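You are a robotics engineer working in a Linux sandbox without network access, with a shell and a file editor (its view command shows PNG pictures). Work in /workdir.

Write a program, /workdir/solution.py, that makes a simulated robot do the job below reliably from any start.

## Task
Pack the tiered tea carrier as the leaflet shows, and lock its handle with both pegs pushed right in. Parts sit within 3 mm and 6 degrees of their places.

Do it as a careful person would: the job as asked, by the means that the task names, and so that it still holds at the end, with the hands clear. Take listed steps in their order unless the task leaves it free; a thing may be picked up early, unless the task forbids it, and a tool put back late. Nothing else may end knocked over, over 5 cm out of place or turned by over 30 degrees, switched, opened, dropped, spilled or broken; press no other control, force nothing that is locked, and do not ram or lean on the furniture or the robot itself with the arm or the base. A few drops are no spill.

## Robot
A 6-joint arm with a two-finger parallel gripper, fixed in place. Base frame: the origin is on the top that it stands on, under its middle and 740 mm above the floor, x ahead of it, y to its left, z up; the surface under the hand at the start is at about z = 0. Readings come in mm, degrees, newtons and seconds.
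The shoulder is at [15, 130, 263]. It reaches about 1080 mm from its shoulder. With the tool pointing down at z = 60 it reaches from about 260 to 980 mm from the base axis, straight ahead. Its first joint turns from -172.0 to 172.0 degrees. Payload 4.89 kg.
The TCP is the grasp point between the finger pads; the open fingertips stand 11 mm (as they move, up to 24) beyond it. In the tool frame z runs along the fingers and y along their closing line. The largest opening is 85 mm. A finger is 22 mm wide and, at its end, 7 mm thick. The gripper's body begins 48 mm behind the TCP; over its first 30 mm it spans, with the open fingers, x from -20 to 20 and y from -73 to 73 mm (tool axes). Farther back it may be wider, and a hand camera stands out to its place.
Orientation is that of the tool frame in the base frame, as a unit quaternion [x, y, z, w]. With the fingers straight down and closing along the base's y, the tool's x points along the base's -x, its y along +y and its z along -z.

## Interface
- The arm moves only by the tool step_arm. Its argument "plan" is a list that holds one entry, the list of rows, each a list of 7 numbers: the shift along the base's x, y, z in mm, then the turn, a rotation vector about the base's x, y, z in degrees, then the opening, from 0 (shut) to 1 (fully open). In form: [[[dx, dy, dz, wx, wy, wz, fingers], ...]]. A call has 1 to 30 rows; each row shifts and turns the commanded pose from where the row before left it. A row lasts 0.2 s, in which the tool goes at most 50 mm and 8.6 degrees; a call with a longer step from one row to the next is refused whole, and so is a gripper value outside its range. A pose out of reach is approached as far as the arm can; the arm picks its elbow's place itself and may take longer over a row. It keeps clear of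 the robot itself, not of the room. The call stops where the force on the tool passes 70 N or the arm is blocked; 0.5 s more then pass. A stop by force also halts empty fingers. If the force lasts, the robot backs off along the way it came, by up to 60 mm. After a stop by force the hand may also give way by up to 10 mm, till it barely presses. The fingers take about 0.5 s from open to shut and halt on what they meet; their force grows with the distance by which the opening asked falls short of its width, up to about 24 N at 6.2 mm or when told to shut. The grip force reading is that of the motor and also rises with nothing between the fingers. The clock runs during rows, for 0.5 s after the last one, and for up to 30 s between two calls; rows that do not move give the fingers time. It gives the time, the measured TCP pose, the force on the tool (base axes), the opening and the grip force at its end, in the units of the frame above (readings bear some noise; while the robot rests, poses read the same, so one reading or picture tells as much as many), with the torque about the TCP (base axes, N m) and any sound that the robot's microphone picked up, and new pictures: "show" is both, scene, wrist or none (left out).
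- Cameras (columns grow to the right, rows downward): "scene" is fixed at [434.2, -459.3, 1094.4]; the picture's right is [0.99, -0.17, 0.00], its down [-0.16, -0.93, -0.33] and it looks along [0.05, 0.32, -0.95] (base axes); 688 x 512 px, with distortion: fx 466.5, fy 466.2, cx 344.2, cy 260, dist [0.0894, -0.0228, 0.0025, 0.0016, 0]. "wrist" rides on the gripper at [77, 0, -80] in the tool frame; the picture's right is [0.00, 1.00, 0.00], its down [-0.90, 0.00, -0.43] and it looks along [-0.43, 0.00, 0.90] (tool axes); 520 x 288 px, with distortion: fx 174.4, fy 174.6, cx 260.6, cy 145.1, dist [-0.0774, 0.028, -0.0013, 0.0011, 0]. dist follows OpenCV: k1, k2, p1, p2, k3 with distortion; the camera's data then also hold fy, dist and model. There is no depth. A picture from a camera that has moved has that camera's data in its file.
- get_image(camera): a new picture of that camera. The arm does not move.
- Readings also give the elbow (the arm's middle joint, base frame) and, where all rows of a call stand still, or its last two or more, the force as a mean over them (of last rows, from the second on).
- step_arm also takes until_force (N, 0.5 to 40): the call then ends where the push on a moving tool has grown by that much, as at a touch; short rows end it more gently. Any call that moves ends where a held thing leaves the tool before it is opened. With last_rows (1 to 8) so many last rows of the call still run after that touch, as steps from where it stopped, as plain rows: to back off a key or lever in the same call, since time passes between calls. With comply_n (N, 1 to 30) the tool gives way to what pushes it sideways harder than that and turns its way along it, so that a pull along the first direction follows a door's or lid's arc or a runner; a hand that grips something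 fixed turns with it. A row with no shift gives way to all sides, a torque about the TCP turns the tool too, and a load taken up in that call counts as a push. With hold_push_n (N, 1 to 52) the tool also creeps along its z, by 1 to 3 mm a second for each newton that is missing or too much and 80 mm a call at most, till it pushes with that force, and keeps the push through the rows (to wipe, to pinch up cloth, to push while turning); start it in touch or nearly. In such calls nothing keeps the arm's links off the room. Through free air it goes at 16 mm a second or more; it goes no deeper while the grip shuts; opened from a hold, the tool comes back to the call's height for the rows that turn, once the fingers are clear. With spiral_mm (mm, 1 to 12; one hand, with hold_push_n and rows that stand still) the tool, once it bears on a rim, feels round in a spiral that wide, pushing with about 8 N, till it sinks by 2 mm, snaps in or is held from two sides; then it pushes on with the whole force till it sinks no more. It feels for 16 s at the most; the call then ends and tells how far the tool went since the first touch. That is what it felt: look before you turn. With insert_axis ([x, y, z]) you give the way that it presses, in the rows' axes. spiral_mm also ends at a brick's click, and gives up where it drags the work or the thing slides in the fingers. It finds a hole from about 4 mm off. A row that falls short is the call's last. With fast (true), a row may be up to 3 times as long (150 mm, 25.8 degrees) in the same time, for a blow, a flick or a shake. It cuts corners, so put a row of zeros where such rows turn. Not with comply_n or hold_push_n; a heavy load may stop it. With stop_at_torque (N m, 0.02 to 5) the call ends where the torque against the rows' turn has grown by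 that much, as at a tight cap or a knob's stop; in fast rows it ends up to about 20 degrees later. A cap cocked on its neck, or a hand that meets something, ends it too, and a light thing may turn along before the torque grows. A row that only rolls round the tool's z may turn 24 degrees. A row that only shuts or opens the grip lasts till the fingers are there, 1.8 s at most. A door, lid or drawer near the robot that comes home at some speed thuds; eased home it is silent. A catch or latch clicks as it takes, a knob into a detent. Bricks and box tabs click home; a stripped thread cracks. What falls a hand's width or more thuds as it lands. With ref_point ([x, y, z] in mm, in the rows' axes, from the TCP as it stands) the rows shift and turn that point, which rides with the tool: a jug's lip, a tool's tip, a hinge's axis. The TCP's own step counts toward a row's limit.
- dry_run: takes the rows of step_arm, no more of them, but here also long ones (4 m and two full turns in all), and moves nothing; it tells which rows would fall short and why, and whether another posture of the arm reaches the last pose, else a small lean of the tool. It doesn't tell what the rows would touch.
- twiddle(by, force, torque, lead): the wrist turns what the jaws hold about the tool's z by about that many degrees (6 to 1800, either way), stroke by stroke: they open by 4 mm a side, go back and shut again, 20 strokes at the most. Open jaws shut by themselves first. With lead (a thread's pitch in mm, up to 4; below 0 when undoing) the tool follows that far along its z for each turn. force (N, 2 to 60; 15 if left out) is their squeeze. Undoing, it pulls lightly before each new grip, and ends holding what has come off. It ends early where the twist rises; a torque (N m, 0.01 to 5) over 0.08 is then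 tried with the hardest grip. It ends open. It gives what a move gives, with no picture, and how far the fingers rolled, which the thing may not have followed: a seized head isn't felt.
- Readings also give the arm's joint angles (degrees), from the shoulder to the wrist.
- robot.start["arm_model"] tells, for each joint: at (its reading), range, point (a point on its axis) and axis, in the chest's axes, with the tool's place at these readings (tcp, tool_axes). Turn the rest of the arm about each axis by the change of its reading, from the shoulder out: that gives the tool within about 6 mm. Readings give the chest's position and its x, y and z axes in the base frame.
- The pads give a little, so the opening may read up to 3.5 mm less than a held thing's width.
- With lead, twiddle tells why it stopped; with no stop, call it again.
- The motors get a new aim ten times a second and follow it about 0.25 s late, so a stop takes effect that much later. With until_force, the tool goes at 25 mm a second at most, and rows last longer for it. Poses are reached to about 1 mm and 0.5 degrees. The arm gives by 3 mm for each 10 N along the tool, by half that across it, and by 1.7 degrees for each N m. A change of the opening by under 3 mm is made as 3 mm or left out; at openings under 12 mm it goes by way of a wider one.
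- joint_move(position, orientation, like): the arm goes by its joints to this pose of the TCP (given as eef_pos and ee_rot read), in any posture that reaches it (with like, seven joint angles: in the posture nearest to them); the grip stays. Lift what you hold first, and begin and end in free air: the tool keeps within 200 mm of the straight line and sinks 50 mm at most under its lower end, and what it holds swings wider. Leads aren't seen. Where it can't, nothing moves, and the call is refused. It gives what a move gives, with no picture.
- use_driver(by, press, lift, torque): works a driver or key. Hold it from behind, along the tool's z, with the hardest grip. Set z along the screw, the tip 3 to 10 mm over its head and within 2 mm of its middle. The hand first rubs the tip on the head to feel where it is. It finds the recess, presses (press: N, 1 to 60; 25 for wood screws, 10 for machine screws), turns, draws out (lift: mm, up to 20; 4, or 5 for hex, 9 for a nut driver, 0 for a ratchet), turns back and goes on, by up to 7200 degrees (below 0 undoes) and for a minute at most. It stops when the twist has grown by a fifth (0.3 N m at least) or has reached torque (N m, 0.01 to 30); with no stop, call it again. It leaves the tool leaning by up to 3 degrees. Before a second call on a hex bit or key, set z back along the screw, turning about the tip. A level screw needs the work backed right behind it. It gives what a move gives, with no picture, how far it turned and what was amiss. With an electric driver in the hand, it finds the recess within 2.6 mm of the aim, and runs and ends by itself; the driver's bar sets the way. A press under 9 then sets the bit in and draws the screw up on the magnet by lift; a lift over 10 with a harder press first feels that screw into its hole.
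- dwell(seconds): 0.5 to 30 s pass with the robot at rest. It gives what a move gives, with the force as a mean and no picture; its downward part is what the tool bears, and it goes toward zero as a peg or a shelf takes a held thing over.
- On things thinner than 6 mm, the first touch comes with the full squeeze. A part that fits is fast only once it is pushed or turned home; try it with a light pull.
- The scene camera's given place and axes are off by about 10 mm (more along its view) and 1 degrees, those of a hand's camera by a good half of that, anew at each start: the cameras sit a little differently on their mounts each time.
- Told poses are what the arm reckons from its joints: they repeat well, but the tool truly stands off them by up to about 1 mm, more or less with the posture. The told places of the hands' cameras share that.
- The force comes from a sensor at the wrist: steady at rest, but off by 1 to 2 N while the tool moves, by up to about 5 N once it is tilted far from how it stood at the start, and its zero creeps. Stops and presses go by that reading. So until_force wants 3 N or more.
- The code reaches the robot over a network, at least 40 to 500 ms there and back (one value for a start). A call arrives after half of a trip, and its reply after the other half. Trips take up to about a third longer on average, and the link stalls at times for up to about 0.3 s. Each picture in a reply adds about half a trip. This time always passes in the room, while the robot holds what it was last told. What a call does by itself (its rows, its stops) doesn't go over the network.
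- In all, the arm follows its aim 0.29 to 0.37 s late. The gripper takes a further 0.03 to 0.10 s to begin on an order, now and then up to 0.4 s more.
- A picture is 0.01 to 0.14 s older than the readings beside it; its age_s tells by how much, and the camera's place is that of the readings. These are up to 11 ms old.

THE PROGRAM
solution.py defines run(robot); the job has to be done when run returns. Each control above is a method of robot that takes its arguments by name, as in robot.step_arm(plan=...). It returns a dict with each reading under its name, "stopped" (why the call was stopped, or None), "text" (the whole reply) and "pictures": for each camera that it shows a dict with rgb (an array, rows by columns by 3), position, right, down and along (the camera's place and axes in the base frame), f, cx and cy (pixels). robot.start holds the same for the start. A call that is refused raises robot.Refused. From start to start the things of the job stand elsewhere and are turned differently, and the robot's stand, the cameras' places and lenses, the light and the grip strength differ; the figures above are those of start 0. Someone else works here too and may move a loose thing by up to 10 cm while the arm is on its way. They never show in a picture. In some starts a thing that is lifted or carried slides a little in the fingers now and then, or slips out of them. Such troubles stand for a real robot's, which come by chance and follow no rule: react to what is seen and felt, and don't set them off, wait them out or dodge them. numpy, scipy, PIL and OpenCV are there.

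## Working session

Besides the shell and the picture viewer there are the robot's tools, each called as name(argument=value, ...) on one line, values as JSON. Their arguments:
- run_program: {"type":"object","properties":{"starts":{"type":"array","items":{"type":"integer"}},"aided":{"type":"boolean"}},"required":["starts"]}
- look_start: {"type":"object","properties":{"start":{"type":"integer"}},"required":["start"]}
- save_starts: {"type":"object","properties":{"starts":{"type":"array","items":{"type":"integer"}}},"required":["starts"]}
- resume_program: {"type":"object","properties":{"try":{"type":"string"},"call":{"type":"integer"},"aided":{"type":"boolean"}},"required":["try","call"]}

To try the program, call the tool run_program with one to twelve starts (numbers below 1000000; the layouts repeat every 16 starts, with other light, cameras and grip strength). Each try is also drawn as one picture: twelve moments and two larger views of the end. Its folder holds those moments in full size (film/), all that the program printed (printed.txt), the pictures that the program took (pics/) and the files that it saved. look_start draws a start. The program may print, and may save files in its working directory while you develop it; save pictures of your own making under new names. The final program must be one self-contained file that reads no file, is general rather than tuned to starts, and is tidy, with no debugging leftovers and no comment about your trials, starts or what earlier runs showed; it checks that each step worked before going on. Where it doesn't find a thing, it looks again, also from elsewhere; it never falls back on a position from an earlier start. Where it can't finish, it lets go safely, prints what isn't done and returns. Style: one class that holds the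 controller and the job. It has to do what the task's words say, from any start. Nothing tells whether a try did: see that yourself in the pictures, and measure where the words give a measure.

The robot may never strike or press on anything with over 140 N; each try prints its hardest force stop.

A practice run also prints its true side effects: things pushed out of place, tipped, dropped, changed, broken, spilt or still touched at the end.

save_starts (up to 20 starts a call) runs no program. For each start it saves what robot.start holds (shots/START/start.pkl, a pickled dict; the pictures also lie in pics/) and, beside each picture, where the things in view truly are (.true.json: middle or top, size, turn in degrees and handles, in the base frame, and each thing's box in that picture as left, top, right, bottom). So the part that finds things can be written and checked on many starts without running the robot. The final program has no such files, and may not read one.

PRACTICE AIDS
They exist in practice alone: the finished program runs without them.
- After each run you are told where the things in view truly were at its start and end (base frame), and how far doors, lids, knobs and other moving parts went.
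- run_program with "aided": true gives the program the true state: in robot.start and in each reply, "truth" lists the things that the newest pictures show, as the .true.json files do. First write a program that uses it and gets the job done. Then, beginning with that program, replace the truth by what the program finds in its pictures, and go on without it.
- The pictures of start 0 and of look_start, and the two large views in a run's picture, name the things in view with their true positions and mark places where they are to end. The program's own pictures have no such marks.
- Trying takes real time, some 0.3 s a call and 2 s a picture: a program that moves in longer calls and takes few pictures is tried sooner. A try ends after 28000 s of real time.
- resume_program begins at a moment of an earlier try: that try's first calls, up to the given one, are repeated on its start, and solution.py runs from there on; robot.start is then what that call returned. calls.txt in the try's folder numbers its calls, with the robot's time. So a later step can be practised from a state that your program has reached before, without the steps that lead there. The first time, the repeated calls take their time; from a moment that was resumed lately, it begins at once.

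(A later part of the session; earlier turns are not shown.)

```bash
cd /workdir && cat src/c_vision.py
```

```text
# ---------------------------------------------------------------- pictures

CAMERA_MOUNT = pose(76.84, 0, -80) @ pose(pitch=-25.43) @ pose(yaw=90)

# Ranges of log(red / green), log(blue / green) and log(brightness), less those of the table top.
COLOURS = {
    "table": ((-0.06, 0.06), (-0.2, 0.09), (-1.8, 0.7)),
    "dark": ((0.03, 0.5), (-0.5, 0.0), (-9, -0.3)),
    "white": ((0.045, 0.3), (-0.38, -0.04), (-1.6, 1.2)),
    "paper": ((0.08, 0.3), (-0.4, -0.09), (-0.5, 0.9)),
    "red": ((0.52, 9), (-1.0, 0.2), (-9, 9)),
    "tan": ((0.17, 0.6), (-0.9, -0.22), (-1.4, 0.7)),
    "gold": ((0.17, 0.48), (-1.0, -0.38), (-1.3, 0.7)),
    "yellow": ((0.17, 0.62), (-9, -0.42), (-1.4, 0.9)),
    "deep yellow": ((0.17, 0.62), (-9, -0.72), (-2.2, 0.9)),
    "green": ((-9, 0.0), (-9, -0.16), (-2.0, 0.7)),
}


def fingertip(opening):
    """How far the fingertips stand beyond the TCP."""
    return 24 - 13 * (opening / 85) ** 2


def camera_pose(picture):
    T = pose(*picture["position"])
    T[:3, :3] = Rotation.from_matrix(np.array([picture["right"], picture["down"], picture["along"]]).T).as_matrix()
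    return T


def make_view(picture, camera):
    """A picture without distortion, with its camera's pose and the pixels that count."""
    K = np.array([[picture["f"], 0, picture["cx"]], [0, picture.get("fy", picture["f"]), picture["cy"]], [0, 0, 1.0]])
    height, width = picture["rgb"].shape[:2]
    u, v = cv2.initUndistortRectifyMap(K, np.array(picture.get("dist", [0] * 5), float), None, K, (width, height), cv2.CV_32FC1)
    rgb = cv2.remap(picture["rgb"].astype(np.float32), u, v, cv2.INTER_CUBIC, borderMode=cv2.BORDER_REPLICATE)
    rgb = cv2.GaussianBlur(rgb.clip(0, 255), (0, 0), 0.6)
    valid = ((u > 1) & (u < width - 2) & (v > 1) & (v < height - 2)).astype(np.uint8)
    valid[[0, -1]] = valid[:, [0, -1]] = 0
    log = np.log(rgb + 8)
    tone = np.dstack([log[..., 0] - log[..., 1], log[..., 2] - log[..., 1], log.mean(2)])
    return SimpleNamespace(K=K, rgb=rgb, tone=tone, valid=valid, camera=camera, tool=None, table=None, maps={})


def project(view, points):
    """Pixels and depths of points in the base frame."""
    q = (points - view.camera[:3, 3].astype(points.dtype)) @ (view.camera[:3, :3] @ view.K.T).astype(points.dtype)
    return np.where(q[..., 2:] > 10, q[..., :2] / np.maximum(q[..., 2:], 10), -1), q[..., 2]


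def pixels(view, uv):
    height, width = view.valid.shape
    return (uv[..., 1] + 0.5).clip(0, height - 1).astype(np.intp), (uv[..., 0] + 0.5).clip(0, width - 1).astype(np.intp)


def mask_hand(view, opening, margin):
    h, tip = opening / 2, fingertip(opening)
    pieces = [corners((-11, 11, h, h + 7, tip - 38, tip)), corners((-9, 9, h, h + 14, tip - 38, tip - 4)),
              np.array([(x, y, z) for x in (-15, 15) for y, z in ((h, tip - 37), (h + 30, tip - 37), (max(66, h + 34), -75), (h * 0.4, -70))]),
              corners((-20, 20, 0, 37, -80, -56))]
    hand = np.zeros_like(view.valid)
    for piece, side in itertools.product(pieces, (-1, 1)):
        ahead = carry(inv(view.camera) @ view.tool, piece * [1, side, 1]).clip([-np.inf, -np.inf, 11])
        uv = project(view, carry(view.camera, ahead))[0]
        cv2.fillConvexPoly(hand, cv2.convexHull(uv.round().astype(np.int32)), 1)
    view.valid[cv2.dilate(hand, cv2.getStructuringElement(cv2.MORPH_ELLIPSE, (2 * margin + 1,) * 2)) > 0] = 0


def table_tone(view):
    """The table top is the bluest of the large bright areas."""
    tone = view.tone[view.valid > 0][::5]
    tone = tone[tone[:, 2] > np.percentile(tone[:, 2], 90) - 0.9]
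    blue = tone[:, 1] - tone[:, 0]
    low, high = np.percentile(blue, [70, 90])
    return np.median(tone[(blue >= low) & (blue <= high)], axis=0)


def colour_map(view, colour):
    """How well each pixel fits a colour, from 0 to 1."""
    if colour not in view.maps:
        fit = np.ones(view.valid.shape, np.float32)
        for channel, ((low, high), soft) in enumerate(zip(COLOURS[colour], (0.05, 0.06, 0.4))):
            value = view.tone[..., channel] - view.table[channel]
            fit = np.minimum(fit, np.minimum(value - low, high - value) / soft + 0.5)
        view.maps[colour] = fit.clip(0, 1) * view.valid
    return view.maps[colour]


def blocked(points, eye, boxes, margin):
    """Which points are hidden from the eye by boxes that are grown by a margin."""
    ray = (eye - points)[:, None] + 1e-9
    a, b = (boxes[:, 0::2] - margin - points[:, None]) / ray, (boxes[:, 1::2] + margin - points[:, None]) / ray
    return (np.minimum(a, b).max(2).clip(0) < np.maximum(a, b).min(2).clip(None, 1)).any(1)


# ---------------------------------------------------------------- finding a part by its colours

def colour_score(shape, view, places, yaw):
    """How much the picture looks like the part at each of these places, from 0 to 1."""
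    turn = pose(yaw=yaw)[:3, :3].T.astype(np.float32)
    places = places.astype(np.float32)[:, None]
    total, seen, own = 0, 0, np.maximum.reduce([colour_map(view, colour) for colour, _ in shape.skin])
    for colour, points in shape.skin:
        at = pixels(view, project(view, places + points.astype(np.float32) @ turn)[0])
        total = total + colour_map(view, colour)[at].sum(1) / (view.valid[at].sum(1) + 0.5)
        seen = seen + view.valid[at].mean(1) / len(shape.skin)
    beside = places + shape.halo[:, :3].astype(np.float32) @ turn
    near_side = ((view.camera[:2, 3] - beside[..., :2]) * (shape.halo[:, 3:] @ turn[:2, :2])).sum(2) > 0
    beside[..., 2] = np.where(near_side, places[..., 2], beside[..., 2])
    at = pixels(view, project(view, beside)[0])
    other = view.valid[at] - own[at]
    apart = np.where(places[..., 2] < 2, (other + colour_map(view, "table")[at]) / 2, other).sum(1) / (view.valid[at].sum(1) + 0.5)
    return total / len(shape.skin) * apart * (seen / 0.7).clip(0, 1)


def search(shape, view, centre, radius, count):
    """The best few distinct poses of a part that stands within a radius of a centre."""
    steps = np.arange(-(radius // shape.cell), radius // shape.cell + 1) * shape.cell
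    places = np.stack(np.meshgrid(steps, steps, [0]), -1).reshape(-1, 3)
    places = (places[np.linalg.norm(places, axis=1) <= radius] + centre).astype(np.float32)
    at = pixels(view, project(view, places + np.float32([0, 0, shape.height]))[0])
    places = places[np.maximum.reduce([colour_map(view, colour)[at] for colour in shape.colours]) > (0.3 if radius > 50 else -1)]
    size = np.linalg.norm(shape.halo[:, :2], axis=1).max()
    at = pixels(view, project(view, places[:, None] + ring(size + 12, 12, 10).astype(np.float32))[0])
    places = places[(colour_map(view, "table")[at].sum(1) >= 0.33 * view.valid[at].sum(1)) | (centre[2] > 2)]
    if not len(places):
        return []
    yaws = np.arange(0, max(shape.period, 1), min(20, 700 / size))
    scores = np.array([colour_score(shape, view, places, yaw) for yaw in yaws])
    best, found = scores.max(0), []
    while len(found) < count and best.max() > 0.3:
        i = best.argmax()
        near = places[i] + lattice(*[np.linspace(-1, 1, 5) * shape.cell] * 2, [0])
        turns = yaws[scores[:, i].argmax()] + np.linspace(-1, 1, 7 if shape.period else 1) * min(20, 700 / size)
        fine = np.array([colour_score(shape, view, near, yaw) for yaw in turns])
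        weight = np.exp((fine - fine.max()) / 0.02)
        found.append(pose(*weight.sum(0) @ near / weight.sum(), weight.sum(1) @ turns / weight.sum()))
        best[np.linalg.norm(places - places[i], axis=1) < max(30, 0.5 * size)] = 0
    return found


# ---------------------------------------------------------------- fitting a part's edges

def match_edges(shape, T, view, reach, screens=()):
    """Look, up to reach pixels aside, for the picture's edge at each edge sample that is in view."""
    eye = carry(inv(T), view.camera[None, :3, 3])[0]
    edges = shape.edges
    sight = eye - edges[:, :3]
    front = np.c_[(edges[:, 6:9] * sight).sum(1), (edges[:, 9:12] * sight).sum(1)] > 0
    outline = front[:, 0] != front[:, 1]
    points = carry(T, edges[:, :3])
    uv, depth = project(view, points)
    along = project(view, points + edges[:, 3:6] @ T[:3, :3].T)[0] - uv
    length = np.linalg.norm(along, axis=1)
    keep = (outline | (front[:, 0] & (edges[:, 12] != SMOOTH))) & (view.valid[pixels(view, uv)] > 0)
    keep &= length > 0.3 * view.K[0, 0] / np.maximum(depth, 10)
    keep[keep] = ~blocked(edges[keep, :3], eye, shape.boxes, -0.45)
    for boxes, S in screens:
        into = inv(S)
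        keep[keep] = ~blocked(carry(into, points[keep]), carry(into, view.camera[None, :3, 3])[0], boxes, 0.7)
    edges, uv, outline, along = edges[keep], uv[keep], outline[keep], along[keep] / length[keep, None]
    normal = np.c_[along[:, 1], -along[:, 0]]

    apart = uv[None] - uv[:, None]
    rival = (np.abs(normal @ normal.T) > 0.9) & (np.abs((apart * normal[:, None]).sum(2)) < 2.6)
    rival &= (np.abs((apart * along[:, None]).sum(2)) < 5) & (outline[None] >= outline[:, None])
    rival &= np.linalg.norm(np.cross(edges[None, :, :3] - edges[:, None, :3], edges[:, None, 3:6]), axis=2) > 2.5
    keep = ~rival.any(1)
    edges, uv, outline, along, normal = edges[keep], uv[keep], outline[keep], along[keep], normal[keep]
    if not len(uv):
        return None

    # Blur makes a thin bright rim look wider than it is.
    rim = edges[:, 12] == BRIGHT_RIM
    inward = ((project(view, carry(T, edges[:, :3] - 1.15 * edges[:, 9:12]))[0] - uv) * normal).sum(1)
    blur = (rim * (inward - np.sign(inward) * np.cbrt(np.abs(inward) ** 3 + 1.5)))[:, None] * normal

    offsets = np.arange(-reach - 1, reach + 1.01, 0.25)
    profile = 0
    for aside in (-1, 0, 1):
        grid = ((uv + blur)[:, None] + offsets[:, None] * normal[:, None] + aside * along[:, None]).astype(np.float32)
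        profile = profile + cv2.remap(view.rgb, grid[..., 0], grid[..., 1], cv2.INTER_CUBIC, borderMode=cv2.BORDER_REPLICATE)
    change = (profile[:, 4:] - profile[:, :-4]) * 40 / np.exp(view.table[2])
    slope = np.linalg.norm(change, axis=2)
    slope[rim] = (np.sign(inward)[:, None] * (change @ [1.8, 0.5, -0.6]))[rim]
    inner, offsets = slope[:, 2:-2], offsets[4:-4]
    merit = ((inner >= slope[:, 1:-3]) & (inner > slope[:, 3:-1])) * inner.clip(0, 50) * np.exp(-(offsets / reach) ** 2)
    i, rows = merit.argmax(1), np.arange(len(uv))
    before, peak, after = slope[rows, i], slope[rows, i + 2], slope[rows, i + 4]
    offset = offsets[i] + 0.5 * np.clip(0.5 * (before - after) / np.minimum(before - 2 * peak + after, -1e-6), -1, 1)
    hit = (merit.max(1) > 0) & (peak > 7)
    weight = hit * (peak / 30).clip(0, 1) * np.where(outline | rim, 1, 0.6)
    return SimpleNamespace(points=edges[:, :3], pixel=uv + offset[:, None] * normal, normal=normal, weight=weight,
                           heading=edges[:, 3:6] ** 2, outline=outline | rim, close=hit & (np.abs(offset) < 0.9))


def edge_rows(match, T, view, scale):
    """Weighted misfits in pixels, and how they change with a step of the part and of the camera."""
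    points = carry(T, match.points)
    uv, depth = project(view, points)
    misfit = ((uv - match.pixel) * match.normal).sum(1)
    pull = np.c_[match.normal, -(match.normal * uv).sum(1)] @ view.K / depth.clip(10)[:, None]
    on_part = pull @ view.camera[:3, :3].T @ T[:3, :3]
    weight = (match.weight / np.sqrt(1 + (misfit / scale) ** 2))[:, None]
    return (weight[:, 0] * misfit, weight * np.c_[on_part, np.cross(match.points, on_part)],
            -weight * np.c_[pull, np.cross(carry(inv(view.camera), points), pull)])


ON_TABLE, PERCHED = (30, 30, 0.01, 0.01, 0.01, 20), (5, 5, 2, 3, 3, 5)


def firmness(spread):
    return np.diag(0.7 / np.r_[spread[:3], np.radians(spread[3:])])


def fit_edges(shape, T, views, spread=ON_TABLE, reach=3.0, screens=()):
    """Refine a pose. spread: how far it may be off along and about its own axes; screens: what may hide
    the part. Gives the pose, the share of the outline that fits and the number of its samples."""
    prior = firmness(spread if shape.period else (*spread[:5], 0.001))
    start, step, matches = T, np.zeros(6), []
    for span in (reach, reach, (reach + 1.5) / 2, 1.75, 1.5, 1.5):
        matches = [(m, view) for view in views if (m := match_edges(shape, T, view, span, screens))]
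        for _ in range(3 * bool(matches)):
            rows = [edge_rows(m, T, view, span / 4) for m, view in matches]
            A = np.vstack([r[1] for r in rows] + [prior])
            step = step - np.linalg.lstsq(A, np.concatenate([r[0] for r in rows] + [prior @ step]), rcond=None)[0]
            T = start @ twist(step)
    count = sum((m.heading[m.outline].sum(0) for m, _ in matches), np.zeros(3))
    close = sum((m.heading[m.outline & m.close].sum(0) for m, _ in matches), np.zeros(3))
    share = close.sum() / (count.sum() + 3)
    return SimpleNamespace(shape=shape, T=T, share=(share + ((close + 3 * share) / (count + 3))[:2].min()) / 2, count=count.sum(), matches=matches)


def calibrate(fits, views, mount):
    """Find the hand camera's true mount from parts on the table that several pictures show.
    fits: for each part its shape, its pose and its edges matched in those pictures."""
    prior = np.zeros((6 + 6 * len(fits),) * 2)
    prior[:6, :6] = firmness((8, 8, 8, 0.8, 0.8, 0.8))
    for i in range(6, len(prior), 6):
        prior[i:i + 6, i:i + 6] = firmness((100, 100, 0.1, 0.03, 0.03, 100))
    starts = [fit.T for fit in fits]
    step = np.r_[untwist(inv(CAMERA_MOUNT) @ mount), np.zeros(6 * len(fits))]
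    for reach in (2.5, 2.0, 1.5, 1.5, 0):
        for scale in (4 * reach, reach, 0.5, 0.4) if reach else ():
            A, b = [prior], [prior @ step]
            for i, fit in enumerate(fits):
                for match, view in fit.matches:
                    misfit, by_part, by_camera = edge_rows(match, fit.T, view, scale)
                    A.append(np.c_[by_camera, np.zeros((len(misfit), 6 * i)), by_part, np.zeros((len(misfit), 6 * (len(fits) - i - 1)))])
                    b.append(misfit)
            step = step - np.linalg.lstsq(np.vstack(A), np.concatenate(b), rcond=None)[0]
            mount = CAMERA_MOUNT @ twist(step[:6])
            for view in views:
                view.camera = view.tool @ mount
            for fit, start, own in zip(fits, starts, step[6:].reshape(-1, 6)):
                fit.T = start @ twist(own)
        for fit in fits if reach else ():
            fit.matches = [(m, view) for _, view in fit.matches if (m := match_edges(fit.shape, fit.T, view, reach))]
    return mount


# ---------------------------------------------------------------- telling a part from other things

def goldness(views, T, points):
    """High on a tier's gold inlay, low in its red pockets even where they glare."""
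    at = [(view, pixels(view, project(view, carry(T, points))[0])) for view in views]
    return -np.concatenate([view.tone[p][view.valid[p] > 0, :2].sum(1) for view, p in at] + [[0]]).mean()


def judge(kind, T, views, screens=()):
    """Fit a part to all the pictures that show it, and rate how well both outline and colours agree."""
    shape, spread = SHAPES[kind], ON_TABLE if T[2, 3] < 2 and tilt_of(T) < 1 else PERCHED
    views = [view for view in views if shown(shape, T, view) > 0.55]
    fit = fit_edges(shape, T, views, spread, screens=screens)
    if 0.3 < fit.share < 0.65:
        others = [fit_edges(shape, fit.T @ pose(*shift), views, spread, screens=screens) for shift in ring(5, 4)]
        fit = max([fit] + others, key=lambda other: other.share + 0.1 * (other is fit))
    scores = sorted(colour_score(shape, view, fit.T[None, :3, 3], yaw_of(fit.T))[0] for view in views)
    fit.kind, fit.quality = kind, fit.share * np.mean(scores[len(scores) // 3:] or [0])
    if "tier" in kind:
        two = goldness(views, fit.T, lattice((-24, 24), (-8, 0, 8), [12])) < goldness(views, fit.T, lattice((-2, 2), (-8, 0, 8), [12]))
        fit.quality *= two == (kind == "caddy tier")
    return fit


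def shown(shape, T, view):
    """The share of a part that lies in the usable area of a picture."""
    return view.valid[pixels(view, project(view, carry(T, shape.edges[::5, :3]))[0])].mean()


def best_guess(kind, views, centre, radius):
    """The rough pose of a big part, from the one picture that shows it best."""
    shape, best, most = SHAPES[kind], None, 0.4
    for view in views:
        for T in search(shape, view, centre, radius, 2):
            fit = fit_edges(shape, T, [view])
            quality = fit.share * colour_score(shape, view, fit.T[None, :3, 3], yaw_of(fit.T))[0] * shown(shape, fit.T, view)
            if quality > most:
                best, most = fit.T, quality
        if most > 0.62:
            break
    return best


def find_leaflet(views, centre, radius):
    """The pose of the leaning board: paper all over, table before it, no paper beside or above it."""
    def on_board(xs, ups):
        return lattice(xs, ups, [0]) @ np.array([[1, 0, 0], [0, 0.451, 0.892], [0, 0, 0]]) - [0, 67, 0]

    inside, across = (12, 80, 150, 220, 285), (-198, -100, 0, 100, 198)
    probes = [("paper", 1, on_board(across, inside)), ("paper", 1, on_board(across, [12])), ("paper", 1, on_board(across[::4], inside)),
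              ("paper", 0, on_board([-225], inside)), ("paper", 0, on_board([225], inside)), ("paper", 0, on_board(across, [315])),
              ("table", 1, lattice(across, [-82], [0]))]

    def rate(places, yaw, probes):
        score = 1
        for colour, wanted, points in probes:
            points = (places[:, None] + carry(pose(yaw=yaw), points)).astype(np.float32)
            at = [(view, pixels(view, project(view, points)[0])) for view in views]
            good = sum((view.valid[p] * (1 - wanted) + (2 * wanted - 1) * colour_map(view, colour)[p]).sum(1) for view, p in at)
            score = score * (good + 0.3) / (sum(view.valid[p].sum(1) for view, p in at) + 1)
        return score

    places = centre + lattice(*[np.arange(-radius, radius + 1, 16)] * 2, [0])
    if radius > 100:
        places = places[rate(places, 0, [("paper", 1, ring(20, 4, 110)), ("paper", 1, ring(20, 4, 150))]) > 0.25]
    yaws = np.arange(0, 360, 6)
    for cell, least in ((8, 0.01), (4, 0.04), (2, 0.06)):
        scores = np.array([rate(places, yaw, probes) for yaw in yaws]).reshape(len(yaws), -1)
        if scores.max(initial=0) < least:
            return None
        i, j = np.unravel_index(scores.argmax(), scores.shape)
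        best = pose(*places[j], yaws[i])
        places, yaws = places[j] + lattice(*[np.arange(-3, 4) * cell] * 2, [0]), yaws[i] + np.arange(-3, 4) * cell / 4
    return best


# ---------------------------------------------------------------- a part that has fallen

def silhouette(view, lumps):
    """The pixels that convex lumps, given by their corners in the base frame, take up."""
    image = np.zeros_like(view.valid)
    for uv, depth in zip(*project(view, lumps)):
        if depth.min() > 10:
            cv2.fillConvexPoly(image, cv2.convexHull((16 * uv).astype(np.int32)), 1, shift=4)
    return image


def make_mask(kind, view, known):
    """Which pixels have a part's colours (tint), and which could belong to it (solid): on the bare table, all that isn't table.
    known: the lumps of other things, the small ones first; those with the part's colours don't count."""
    tint = np.maximum.reduce([colour_map(view, colour) for colour in SHAPES[kind].colours])
    distinct = colour_map(view, "deep yellow") if kind == "yellow caddy" else tint
    solid, valid = 1 - colour_map(view, "table"), view.valid.copy()
    for lumps in known:
        area = cv2.dilate(silhouette(view, lumps), np.ones((5, 5), np.uint8)) * valid > 0
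        solid[area] = tint[area] = distinct[area]
        valid[area] = tint[area].sum() < 0.3 * area.sum()
    return SimpleNamespace(K=view.K, camera=view.camera, valid=valid, tint=tint * valid, solid=solid * valid)


def locate(shape, masks, place, radius, count):
    """The few spots above a place where the pictures agree best on a lump of the part's colour and size."""
    cell = shape.size / 5
    steps = np.arange(-radius - shape.size, radius + shape.size, cell)
    grid = (np.stack(np.meshgrid(steps, steps, np.arange(0, 200, cell)), -1) + [*place[:2], 0]).astype(np.float32)
    at = [(mask, pixels(mask, project(mask, grid)[0])) for mask in masks]
    tints = np.array([np.where(mask.valid[p], mask.tint[p], 0.6) for mask, p in at])
    filled = tints.min(0) * (sum(mask.valid[p] for mask, p in at) > 1)
    score = uniform_filter(filled, 5) * (1 - uniform_filter(tints.mean(0), (13, 13, 1))) ** 2
    score, grid, spots = score.ravel(), grid.reshape(-1, 3), []
    score[np.linalg.norm(grid[:, :2] - place[:2], axis=1) > radius] = 0
    while len(spots) < count and score.max() > 0.06:
        spots.append(grid[score.argmax()].astype(float))
        score[np.linalg.norm((grid - spots[-1]) * [1, 1, 0.3], axis=1) < 1.5 * shape.size] = 0
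    return spots


def close_up(mask, point, radius):
    """The piece of a mask round a point, at a set size."""
    uv, depth = project(mask, point[None])
    zoom = 64 * max(depth[0], 10) / (mask.K[0, 0] * radius)
    A = np.c_[zoom * np.eye(2), 64 - zoom * uv[0]]
    solid, valid = (cv2.warpAffine(image, A, (128, 128)) for image in (mask.solid, mask.valid))
    return SimpleNamespace(K=np.r_[A, [[0, 0, 1]]] @ mask.K, camera=mask.camera, valid=valid, solid=solid * valid)


def overlap(shape, T, masks):
    """How well a part's silhouette agrees with some close-ups, from 0 to 1."""
    both, either = 0, 100
    for mask in masks:
        inside = silhouette(mask, carry(T, shape.lumps))
        around = cv2.dilate(inside, np.ones((13, 13), np.uint8)) - inside
        both += cv2.mean(mask.solid, inside)[0] * cv2.countNonZero(inside)
        either += cv2.countNonZero(inside * mask.valid) + cv2.mean(mask.solid, around)[0] * cv2.countNonZero(around)
    return both / either


def fit_silhouette(shape, T, masks):
    """Refine a rough pose in all six ways. A level pose is preferred, and none may reach into the table."""
    scale = np.r_[np.full(3, shape.size / 6), 0.15, 0.15, 0.15 * bool(shape.period)]

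    def moved(step):
        return T @ pose(*shape.middle) @ twist(step * scale) @ pose(*-shape.middle)

    def cost(step):
        S = moved(step)
        return (0.04 * tilt_of(S) - 0.5 * min(carry(S, shape.lumps)[..., 2].min(), 0)) / shape.size - overlap(shape, S, masks)

    step = np.zeros(6)
    for reach in (1.5, -1.5, 1, -0.5):
        best = minimize(cost, step, method="Nelder-Mead", options={"initial_simplex": step + reach * np.eye(7, 6), "maxfev": 120})
        step = best.x
    return moved(step), -best.fun


def level_pose(shape, middle, yaw):
    """A level pose with the part's middle at a point, or standing on the table if it is about that low."""
    T = pose(*middle, yaw) @ pose(*-shape.middle)
    T[2, 3] *= T[2, 3] > 2.5
    return T


def band(views, T):
    """How clearly a line runs round a caddy where its lid should end."""
    total = 0
    for view in views:
        sight = view.camera[:3, 3] - carry(T, ring(23.7, 72, 16))
        facing = (ring(1, 72) @ T[:3, :3].T * sight).sum(1) / np.linalg.norm(sight, axis=1)
        uv = np.float32([project(view, carry(T, ring(23.7, 72, z)))[0] for z in np.arange(18, 28.1, 0.5)])
        tone = uniform_filter(cv2.remap(view.tone, uv[..., 0], uv[..., 1], cv2.INTER_CUBIC), (1, 5, 1), mode="wrap")
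        ridge = np.linalg.norm(2 * tone[5:-5] - tone[:-10] - tone[10:], axis=2)
        total += (ridge * (facing - 0.3).clip(0) * view.valid[pixels(view, uv[10])]).sum(1).max()
    return total


def find_lie(kind, views, known, place):
    """How a part lies near a place that several pictures show from different sides, or None."""
    masks = [make_mask(kind, view, known) for view in views]
    spots = locate(SHAPES[kind], masks, place, 50, 1)
    if not spots:
        return None
    masks, fits = [close_up(mask, spots[0], 2 * SHAPES[kind].size) for mask in masks], []
    for lie in [kind] + [lie for lie in LIES if lie.startswith(kind + " ")]:
        shape, own = SHAPES[lie], own_frame(lie)
        yaw = max(range(0, shape.period or 1, 15), key=lambda yaw: overlap(shape, level_pose(shape, spots[0], yaw), masks))
        for turn in range(0, shape.period or 1, 180):
            T, rating = fit_silhouette(shape, level_pose(shape, spots[0], yaw + turn), masks)
            edges = fit_edges(SHAPES[kind], T @ own, views, (3, 3, 3, 4, 4, 4))
            fits.append(SimpleNamespace(lie=lie, T=edges.T @ inv(own) if edges.share > 0.5 else T, rating=0.7 * rating + 0.3 * edges.share,
                                        parts=(rating, edges.share)))
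    best = max(fits, key=lambda fit: fit.rating)
    if kind.endswith("caddy"):
        other = {kind: kind + " upside down", kind + " upside down": kind}.get(best.lie, best.lie)
        ends = [(best.lie, best.T), (other, best.T @ pose(yaw=180))]
        best.lie, best.T = max(ends, key=lambda end: band(views, end[1] @ own_frame(end[0])) * (1.15 if end[0] == kind else 1))
    best.fits = fits
    return best
```

```bash
cd /workdir && cat src/d_arm.py
```

```text
# ---------------------------------------------------------------- the arm

SHOULDER = np.array([60.0, 0.0, 263.0])
UPPER_ARM, FOREARM, SIDE_STEP, WRIST, HAND = 425.0, 392.0, 134.0, 100.0, 242.0
JOINT_RANGE = np.array([[-165, 165], [-90, 108], [14, 156.5], [-60, 268], [25, 155], [-170, 170]])
PLATE = np.array([[-130, 150, -216, 135, 70, 100]], float)
POLE = np.array([-90.0, -160.0])
DOWN = np.diag([1.0, -1.0, -1.0, 1.0])


def solve_arm(T):
    """The joint angles for a stack of tool poses, and the middles of balls that fill the links."""
    x, z = T[:, :3, 0], T[:, :3, 2]
    w = T[:, :3, 3] - HAND * z - SHOULDER
    q1 = np.arctan2(w[:, 1], w[:, 0]) - np.arcsin(SIDE_STEP / np.hypot(w[:, 0], w[:, 1]).clip(SIDE_STEP))
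    out, side = np.c_[np.cos(q1), np.sin(q1), 0 * q1], np.c_[-np.sin(q1), np.cos(q1), 0 * q1]
    q5 = np.arccos((z * side).sum(1).clip(-1, 1))
    link = np.cross(z, side) / np.sin(q5).clip(1e-6)[:, None]
    bend = w - WRIST * link
    reach, rise = (bend * out).sum(1), bend[:, 2]
    q3 = np.arccos(((reach ** 2 + rise ** 2 - UPPER_ARM ** 2 - FOREARM ** 2) / (2 * UPPER_ARM * FOREARM)).clip(-1, 1))
    q2 = np.arctan2(reach, rise) - np.arctan2(FOREARM * np.sin(q3), UPPER_ARM + FOREARM * np.cos(q3))
    q4 = q2 + q3 + np.arctan2(link[:, 2], (link * out).sum(1))
    q6 = np.arctan2((np.cross(x, link) * z).sum(1), -(link * x).sum(1))

    def balls(*places):
        return np.stack(places, 1) + SHOULDER

    elbow = UPPER_ARM * (out * np.sin(q2)[:, None] + [0, 0, 1] * np.cos(q2)[:, None])
    fore = bend - SIDE_STEP * side
    return SimpleNamespace(
        joints=np.degrees(np.c_[q1, q2, q3, q4, q5, q6]), forward=(w * out).sum(1),
        upper=balls(*[SIDE_STEP * side + share * elbow for share in np.linspace(0, 1, 9)]),
        fore=balls(*[elbow + share * (fore - elbow) for share in np.linspace(0, 1, 9)]),
        wrist=balls((fore + bend) / 2, bend, bend - 20 * link, w, w - 20 * z, w + 60 * z))


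def hand_boxes(opening):
    h, tip = opening / 2, fingertip(opening)
    finger = [(-11, 11, h, h + 7.5, tip - 38, tip), (-9, 9, h, h + 14, tip - 38, tip - 8), (-15, 15, h, h + 30, -60, tip - 37)]
    wide = max(64, h + 32)
    return np.array(finger + [(x0, x1, -y1, -y0, z0, z1) for x0, x1, y0, y1, z0, z1 in finger]
                    + [(-20, 20, -wide, wide, -100, -48), (-52, -33, -17, 17, -128, -86), (68, 102, -16, 16, -122, -82),
                       (30, 80, -12, 12, -135, -100)] + round_boxes(41, -170, -78), float)


# ---------------------------------------------------------------- keeping clear

def middles(boxes):
    return (boxes[:, 1::2] + boxes[:, 0::2]) / 2


def halves(boxes):
    return (boxes[:, 1::2] - boxes[:, 0::2]) / 2


def ball_gaps(points, boxes):
    """For each set of points, the least distance from some boxes."""
    return np.linalg.norm((np.abs(points[:, :, None] - middles(boxes)) - halves(boxes)).clip(0), axis=3).min((1, 2))


def box_gaps(T, moving, fixed):
    """For each pose of some moving boxes, a lower bound of their distance from some fixed ones."""
    own, eye = np.swapaxes(T[:, :3, :3], 1, 2), np.broadcast_to(np.eye(3), (len(T), 3, 3))
    axes = np.concatenate([eye, own, np.cross(eye[:, :, None], own[:, None]).reshape(-1, 9, 3) + [0, 0, 1e-6]], 1)
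    axes /= np.linalg.norm(axes, axis=2, keepdims=True)
    apart = np.abs((axes @ np.swapaxes(carry(T, middles(moving)), 1, 2))[..., None] - (axes @ middles(fixed).T)[:, :, None])
    apart -= (np.abs(axes @ T[:, :3, :3]) @ halves(moving).T)[..., None] + (np.abs(axes) @ halves(fixed).T)[:, :, None]
    return apart.max(1).min((1, 2))


def body_gaps(T, boxes, obstacles):
    """The distance of a body from each obstacle (boxes, pose, margin), less that margin."""
    gaps = []
    for fixed, place, margin in obstacles:
        within = inv(place) @ T
        distance = box_gaps(within, hull(boxes), hull(fixed))
        near = distance < margin + 40
        if near.any():
            distance[near] = box_gaps(within[near], boxes, fixed)
        gaps.append(distance - margin)
    return np.array(gaps).reshape(-1, len(T)).T


def robot_gaps(T, boxes, arm):
    """The distance of a body from the robot's plate, pole, column and long links."""
    column = np.broadcast_to(SHOULDER - lattice([0], [0], (0, 50, 100, 150)), (len(T), 4, 3))
    pole = np.broadcast_to(lattice(POLE[:1], POLE[1:], range(120, 600, 40)), (len(T), 12, 3))
    into = inv(T)
    gaps = [ball_gaps(carry(into, balls), boxes) - radius for balls, radius in ((column, 85), (pole, 55), (arm.upper, 80), (arm.fore, 50))]
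    return np.c_[np.array(gaps).T, body_gaps(T, boxes, [(PLATE, np.eye(4), 4)])]


def clearances(T, opening, obstacles, load=None):
    """A row for each tool pose with the room that is left all round; below 0 the pose won't do.
    load: the boxes of a held part, its pose in the tool frame, and the obstacles that it must miss."""
    arm, hand = solve_arm(T), hand_boxes(opening)
    links = np.concatenate([arm.fore, arm.wrist], 1)
    columns = [3 * (arm.joints - JOINT_RANGE[:, 0]), 3 * (JOINT_RANGE[:, 1] - arm.joints), arm.forward - 110,
               np.linalg.norm(np.concatenate([links, arm.upper], 1)[..., :2] - POLE, axis=2).min(1) - 104,
               np.linalg.norm(arm.wrist[:, :, None] - arm.upper[:, None], axis=3).min((1, 2)) - 112,
               ball_gaps(links, PLATE) - 65, links[..., 2].min(1) - 70,
               robot_gaps(T, hand, arm), body_gaps(T, hand, obstacles),
               carry(T, np.vstack([corners(box) for box in hand]))[..., 2].min(1) - 1.5]
    columns += [ball_gaps(carry(inv(place), links), boxes) - 58 - margin for boxes, place, margin in obstacles]
    if load:
        boxes, in_hand, others = load
        columns += [robot_gaps(T @ in_hand, boxes, arm), body_gaps(T @ in_hand, boxes, others)]
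    return np.column_stack(columns)


def crowding(gaps):
    """A cost that grows as the room gets small."""
    return np.where(gaps.min(1) < 0, np.inf, np.exp(-gaps.clip(0) / 7).sum(1))


# ---------------------------------------------------------------- paths

def hand_pose(x, y, z, yaw, lean=0.0):
    """The tool points down with the camera towards yaw; a lean swings the fingers away from that side."""
    return pose(x, y, z, yaw, lean) @ DOWN


def shifted(T, shift):
    return pose(*shift) @ T


def polar(T):
    """A tool pose as bearing and distance from the base axis, height, and three angles."""
    x, y, z = T[:3, 3] - [SHOULDER[0], 0, 0]
    return np.r_[np.degrees(np.arctan2(y, x)), np.hypot(x, y), z, Rotation.from_matrix((T @ DOWN)[:3, :3]).as_euler("ZYX", degrees=True)]


def from_polar(c):
    c = np.atleast_2d(c)
    T = np.tile(np.eye(4), (len(c), 1, 1))
    T[:, :3, :3] = Rotation.from_euler("ZYX", c[:, 3:], degrees=True).as_matrix()
    T[:, :3, 3] = np.c_[SHOULDER[0] + c[:, 1] * np.cos(np.radians(c[:, 0])), c[:, 1] * np.sin(np.radians(c[:, 0])), c[:, 2]]
    return T @ DOWN


def eased(rows):
    """The shares of a way that is gone in so many rows at full speed, with a soft start and end."""
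    count = int(rows) + 3
    speed = np.minimum(np.minimum(np.arange(count), np.arange(count)[::-1]) * 0.45 + 0.3, 1)
    return np.cumsum(speed) / speed.sum()


def arc(a, b, pace):
    """Tool poses between two polar poses, about pace mm apart."""
    d = np.abs(b - a)
    rows = max(np.linalg.norm([np.radians(d[0]) * max(a[1], b[1]), d[1], d[2]]) / pace, (d[3] + np.hypot(d[4], d[5])) / 7.5)
    return from_polar(a + eased(rows)[:, None] * (b - a))


def line(A, B, pace, even=False):
    """Tool poses on the straight way between two poses, about pace mm apart."""
    step = untwist(inv(A) @ B)
    rows = max(np.linalg.norm(step[:3]) / pace, np.degrees(np.linalg.norm(step[3:])) / min(pace, 7))
    shares = np.linspace(0, 1, int(rows) + 2)[1:] if even else eased(rows)
    return np.array([A @ twist(share * step) for share in shares])


def through(keys, pace):
    return np.concatenate([line(A, B, pace) for A, B in zip(keys, keys[1:])])


def route(A, B, opening, obstacles, load=None, pace=40):
    """A clear way from one tool pose to another: up, round the base, and down. None if there is none."""
    a, b = polar(A), polar(B)
    b[3] = a[3] + wrap(b[3] - a[3])
    ends = clearances(np.array([A, B]), opening, obstacles, load).min(0)
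    excused = np.minimum(ends - 2, 0)
    best, least = None, np.inf
    options = itertools.product((0, 40, 90, 160), (0, 420, 520, 640), (False, True), (0, -360 * np.sign(b[3] - a[3])))
    for extra, rise, radius, slant, turn in sorted((o[0] / 200 + 0.4 * bool(o[1]) + 0.2 * o[2] + abs(o[3]) / 1000, *o) for o in options):
        if extra >= least - 0.2:
            break
        end = b + [0, 0, 0, turn, 0, 0]
        keys = np.array([a, a, a, end, end, end])
        keys[1:5, 2] = max(a[2], b[2]) + rise
        keys[2:4, 1] = radius or keys[2:4, 1]
        if slant:
            keys[[1, 4]] = a, end
            keys[2:4, 1] = radius or max(a[1], b[1])
        path = np.concatenate([A[None]] + [arc(p, q, pace) for p, q in zip(keys, keys[1:]) if np.abs(p - q).max() > 1e-6])
        if np.abs(np.diff(solve_arm(path).joints, axis=0)).max(initial=0) < 40:
            gaps = clearances(path, opening, obstacles, load).min(0)
            cost = extra + 3 * (crowding((gaps - excused)[None] / 2)[0] - crowding((ends - excused)[None] / 2)[0])
            if cost < least:
                best, least = path, cost
    return best


# ---------------------------------------------------------------- ways to hold a part

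def make_grips(width, wide, spots, floor, leans):
    """Tool poses in a part's frame. spots: (x, y, z, yaw, cost) between the pads; floor: how low they may go."""
    poses, costs = [], []
    for (x, y, z, yaw, cost), lean in itertools.product(spots, leans):
        slope = np.radians(abs(lean))
        beyond = (z - floor - 11 * np.sin(slope)) / np.cos(slope)
        poses.append(hand_pose(x, y, z, yaw, lean) @ pose(z=beyond - fingertip(width)))
        costs.append(cost + ((lean + 3) / 25) ** 2)
    return SimpleNamespace(width=width, wide=wide, poses=np.array(poses), costs=np.array(costs))


LEANS = (0, -8, 8, -16, 16, -24, 24, -32, 32, -40, 40)
TIER_GRIPS = make_grips(6, 30, [(x, 52, 38, yaw, abs(x) / 20) for x in (0, -15, 15, -30, 30) for yaw in (0, 180)]
                        + [(77, y, 38, yaw, 1 + abs(y) / 20) for y in (0, -15, 15) for yaw in (90, -90)], 20, LEANS + (-48, 48))
CADDY_GRIPS = make_grips(47.5, 68, [(0, 0, 26, 0, 0)], 13, LEANS + (-48, 48))
GRIPS = {
    "caddy tier": TIER_GRIPS,
    "cup tier": TIER_GRIPS,
    "green caddy": CADDY_GRIPS,
    "yellow caddy": CADDY_GRIPS,
    "cup": make_grips(40, 62, [(0, 0, 30, 0, 0)], 15, LEANS),
    "lid": make_grips(20, 44, [(0, 0, 25, yaw, 0.2 * bool(yaw)) for yaw in range(0, 180, 30)], 15.5, LEANS),
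    "handle": make_grips(17.7, 42, [(x, 0, 45, 0, abs(x) / 10) for x in (0, -15, 15)], 27, LEANS),
    "peg": make_grips(16, 36, [(x, 0, 12, yaw, (-4 - x) / 4 + yaw / 120) for x in (-4.5, -7) for yaw in (0, 180)], 3, LEANS),
}
GRIPS.update({lie: make_grips(width, width + 24, [(0, 0, height, 0, 0), (0, 0, height, 180, 2)], max(3, height - 12), LEANS + (-48, 48, -56))
              for lie, (*_, height, width, _) in LIES.items()})

# As seen from a peg's seat: where its head can stand on the handle beside the post, and the slant,
# a little nose down, with which its head rides onto the handle.
PEG_REST = pose(-9.4, 17)
PEG_SLANT = pose(29, 0, 4.7) @ pose(pitch=1.5) @ pose(-29, 0, -4.5)

# Tool poses in a peg's frame at which the shut fingertips touch the back of its head, low down.
PEG_PUSHES = np.array([pose(-8.6, 0, 3.5, 0, -lean) @ hand_pose(-11, 0, fingertip(0), yaw) if lean >= 0 else
                       pose(-8.6, 0, 19, 0, -lean) @ hand_pose(-11, 0, fingertip(0) - 12, yaw)
                       for lean in (4, 14, 24, -6, -16) for yaw in (0, 180)])


def turns(period):
    """The turns that leave a part with this period as it is."""
    return np.array([pose(yaw=yaw) for yaw in np.arange(0, 360, period or 15)])


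def nearest_turn(period, T, like):
    """The pose T of a part, turned in a way that leaves it as it is to be most like another."""
    turn = yaw_of(inv(T) @ like)
    return T @ pose(yaw=period * round(turn / period) if period else turn)
```

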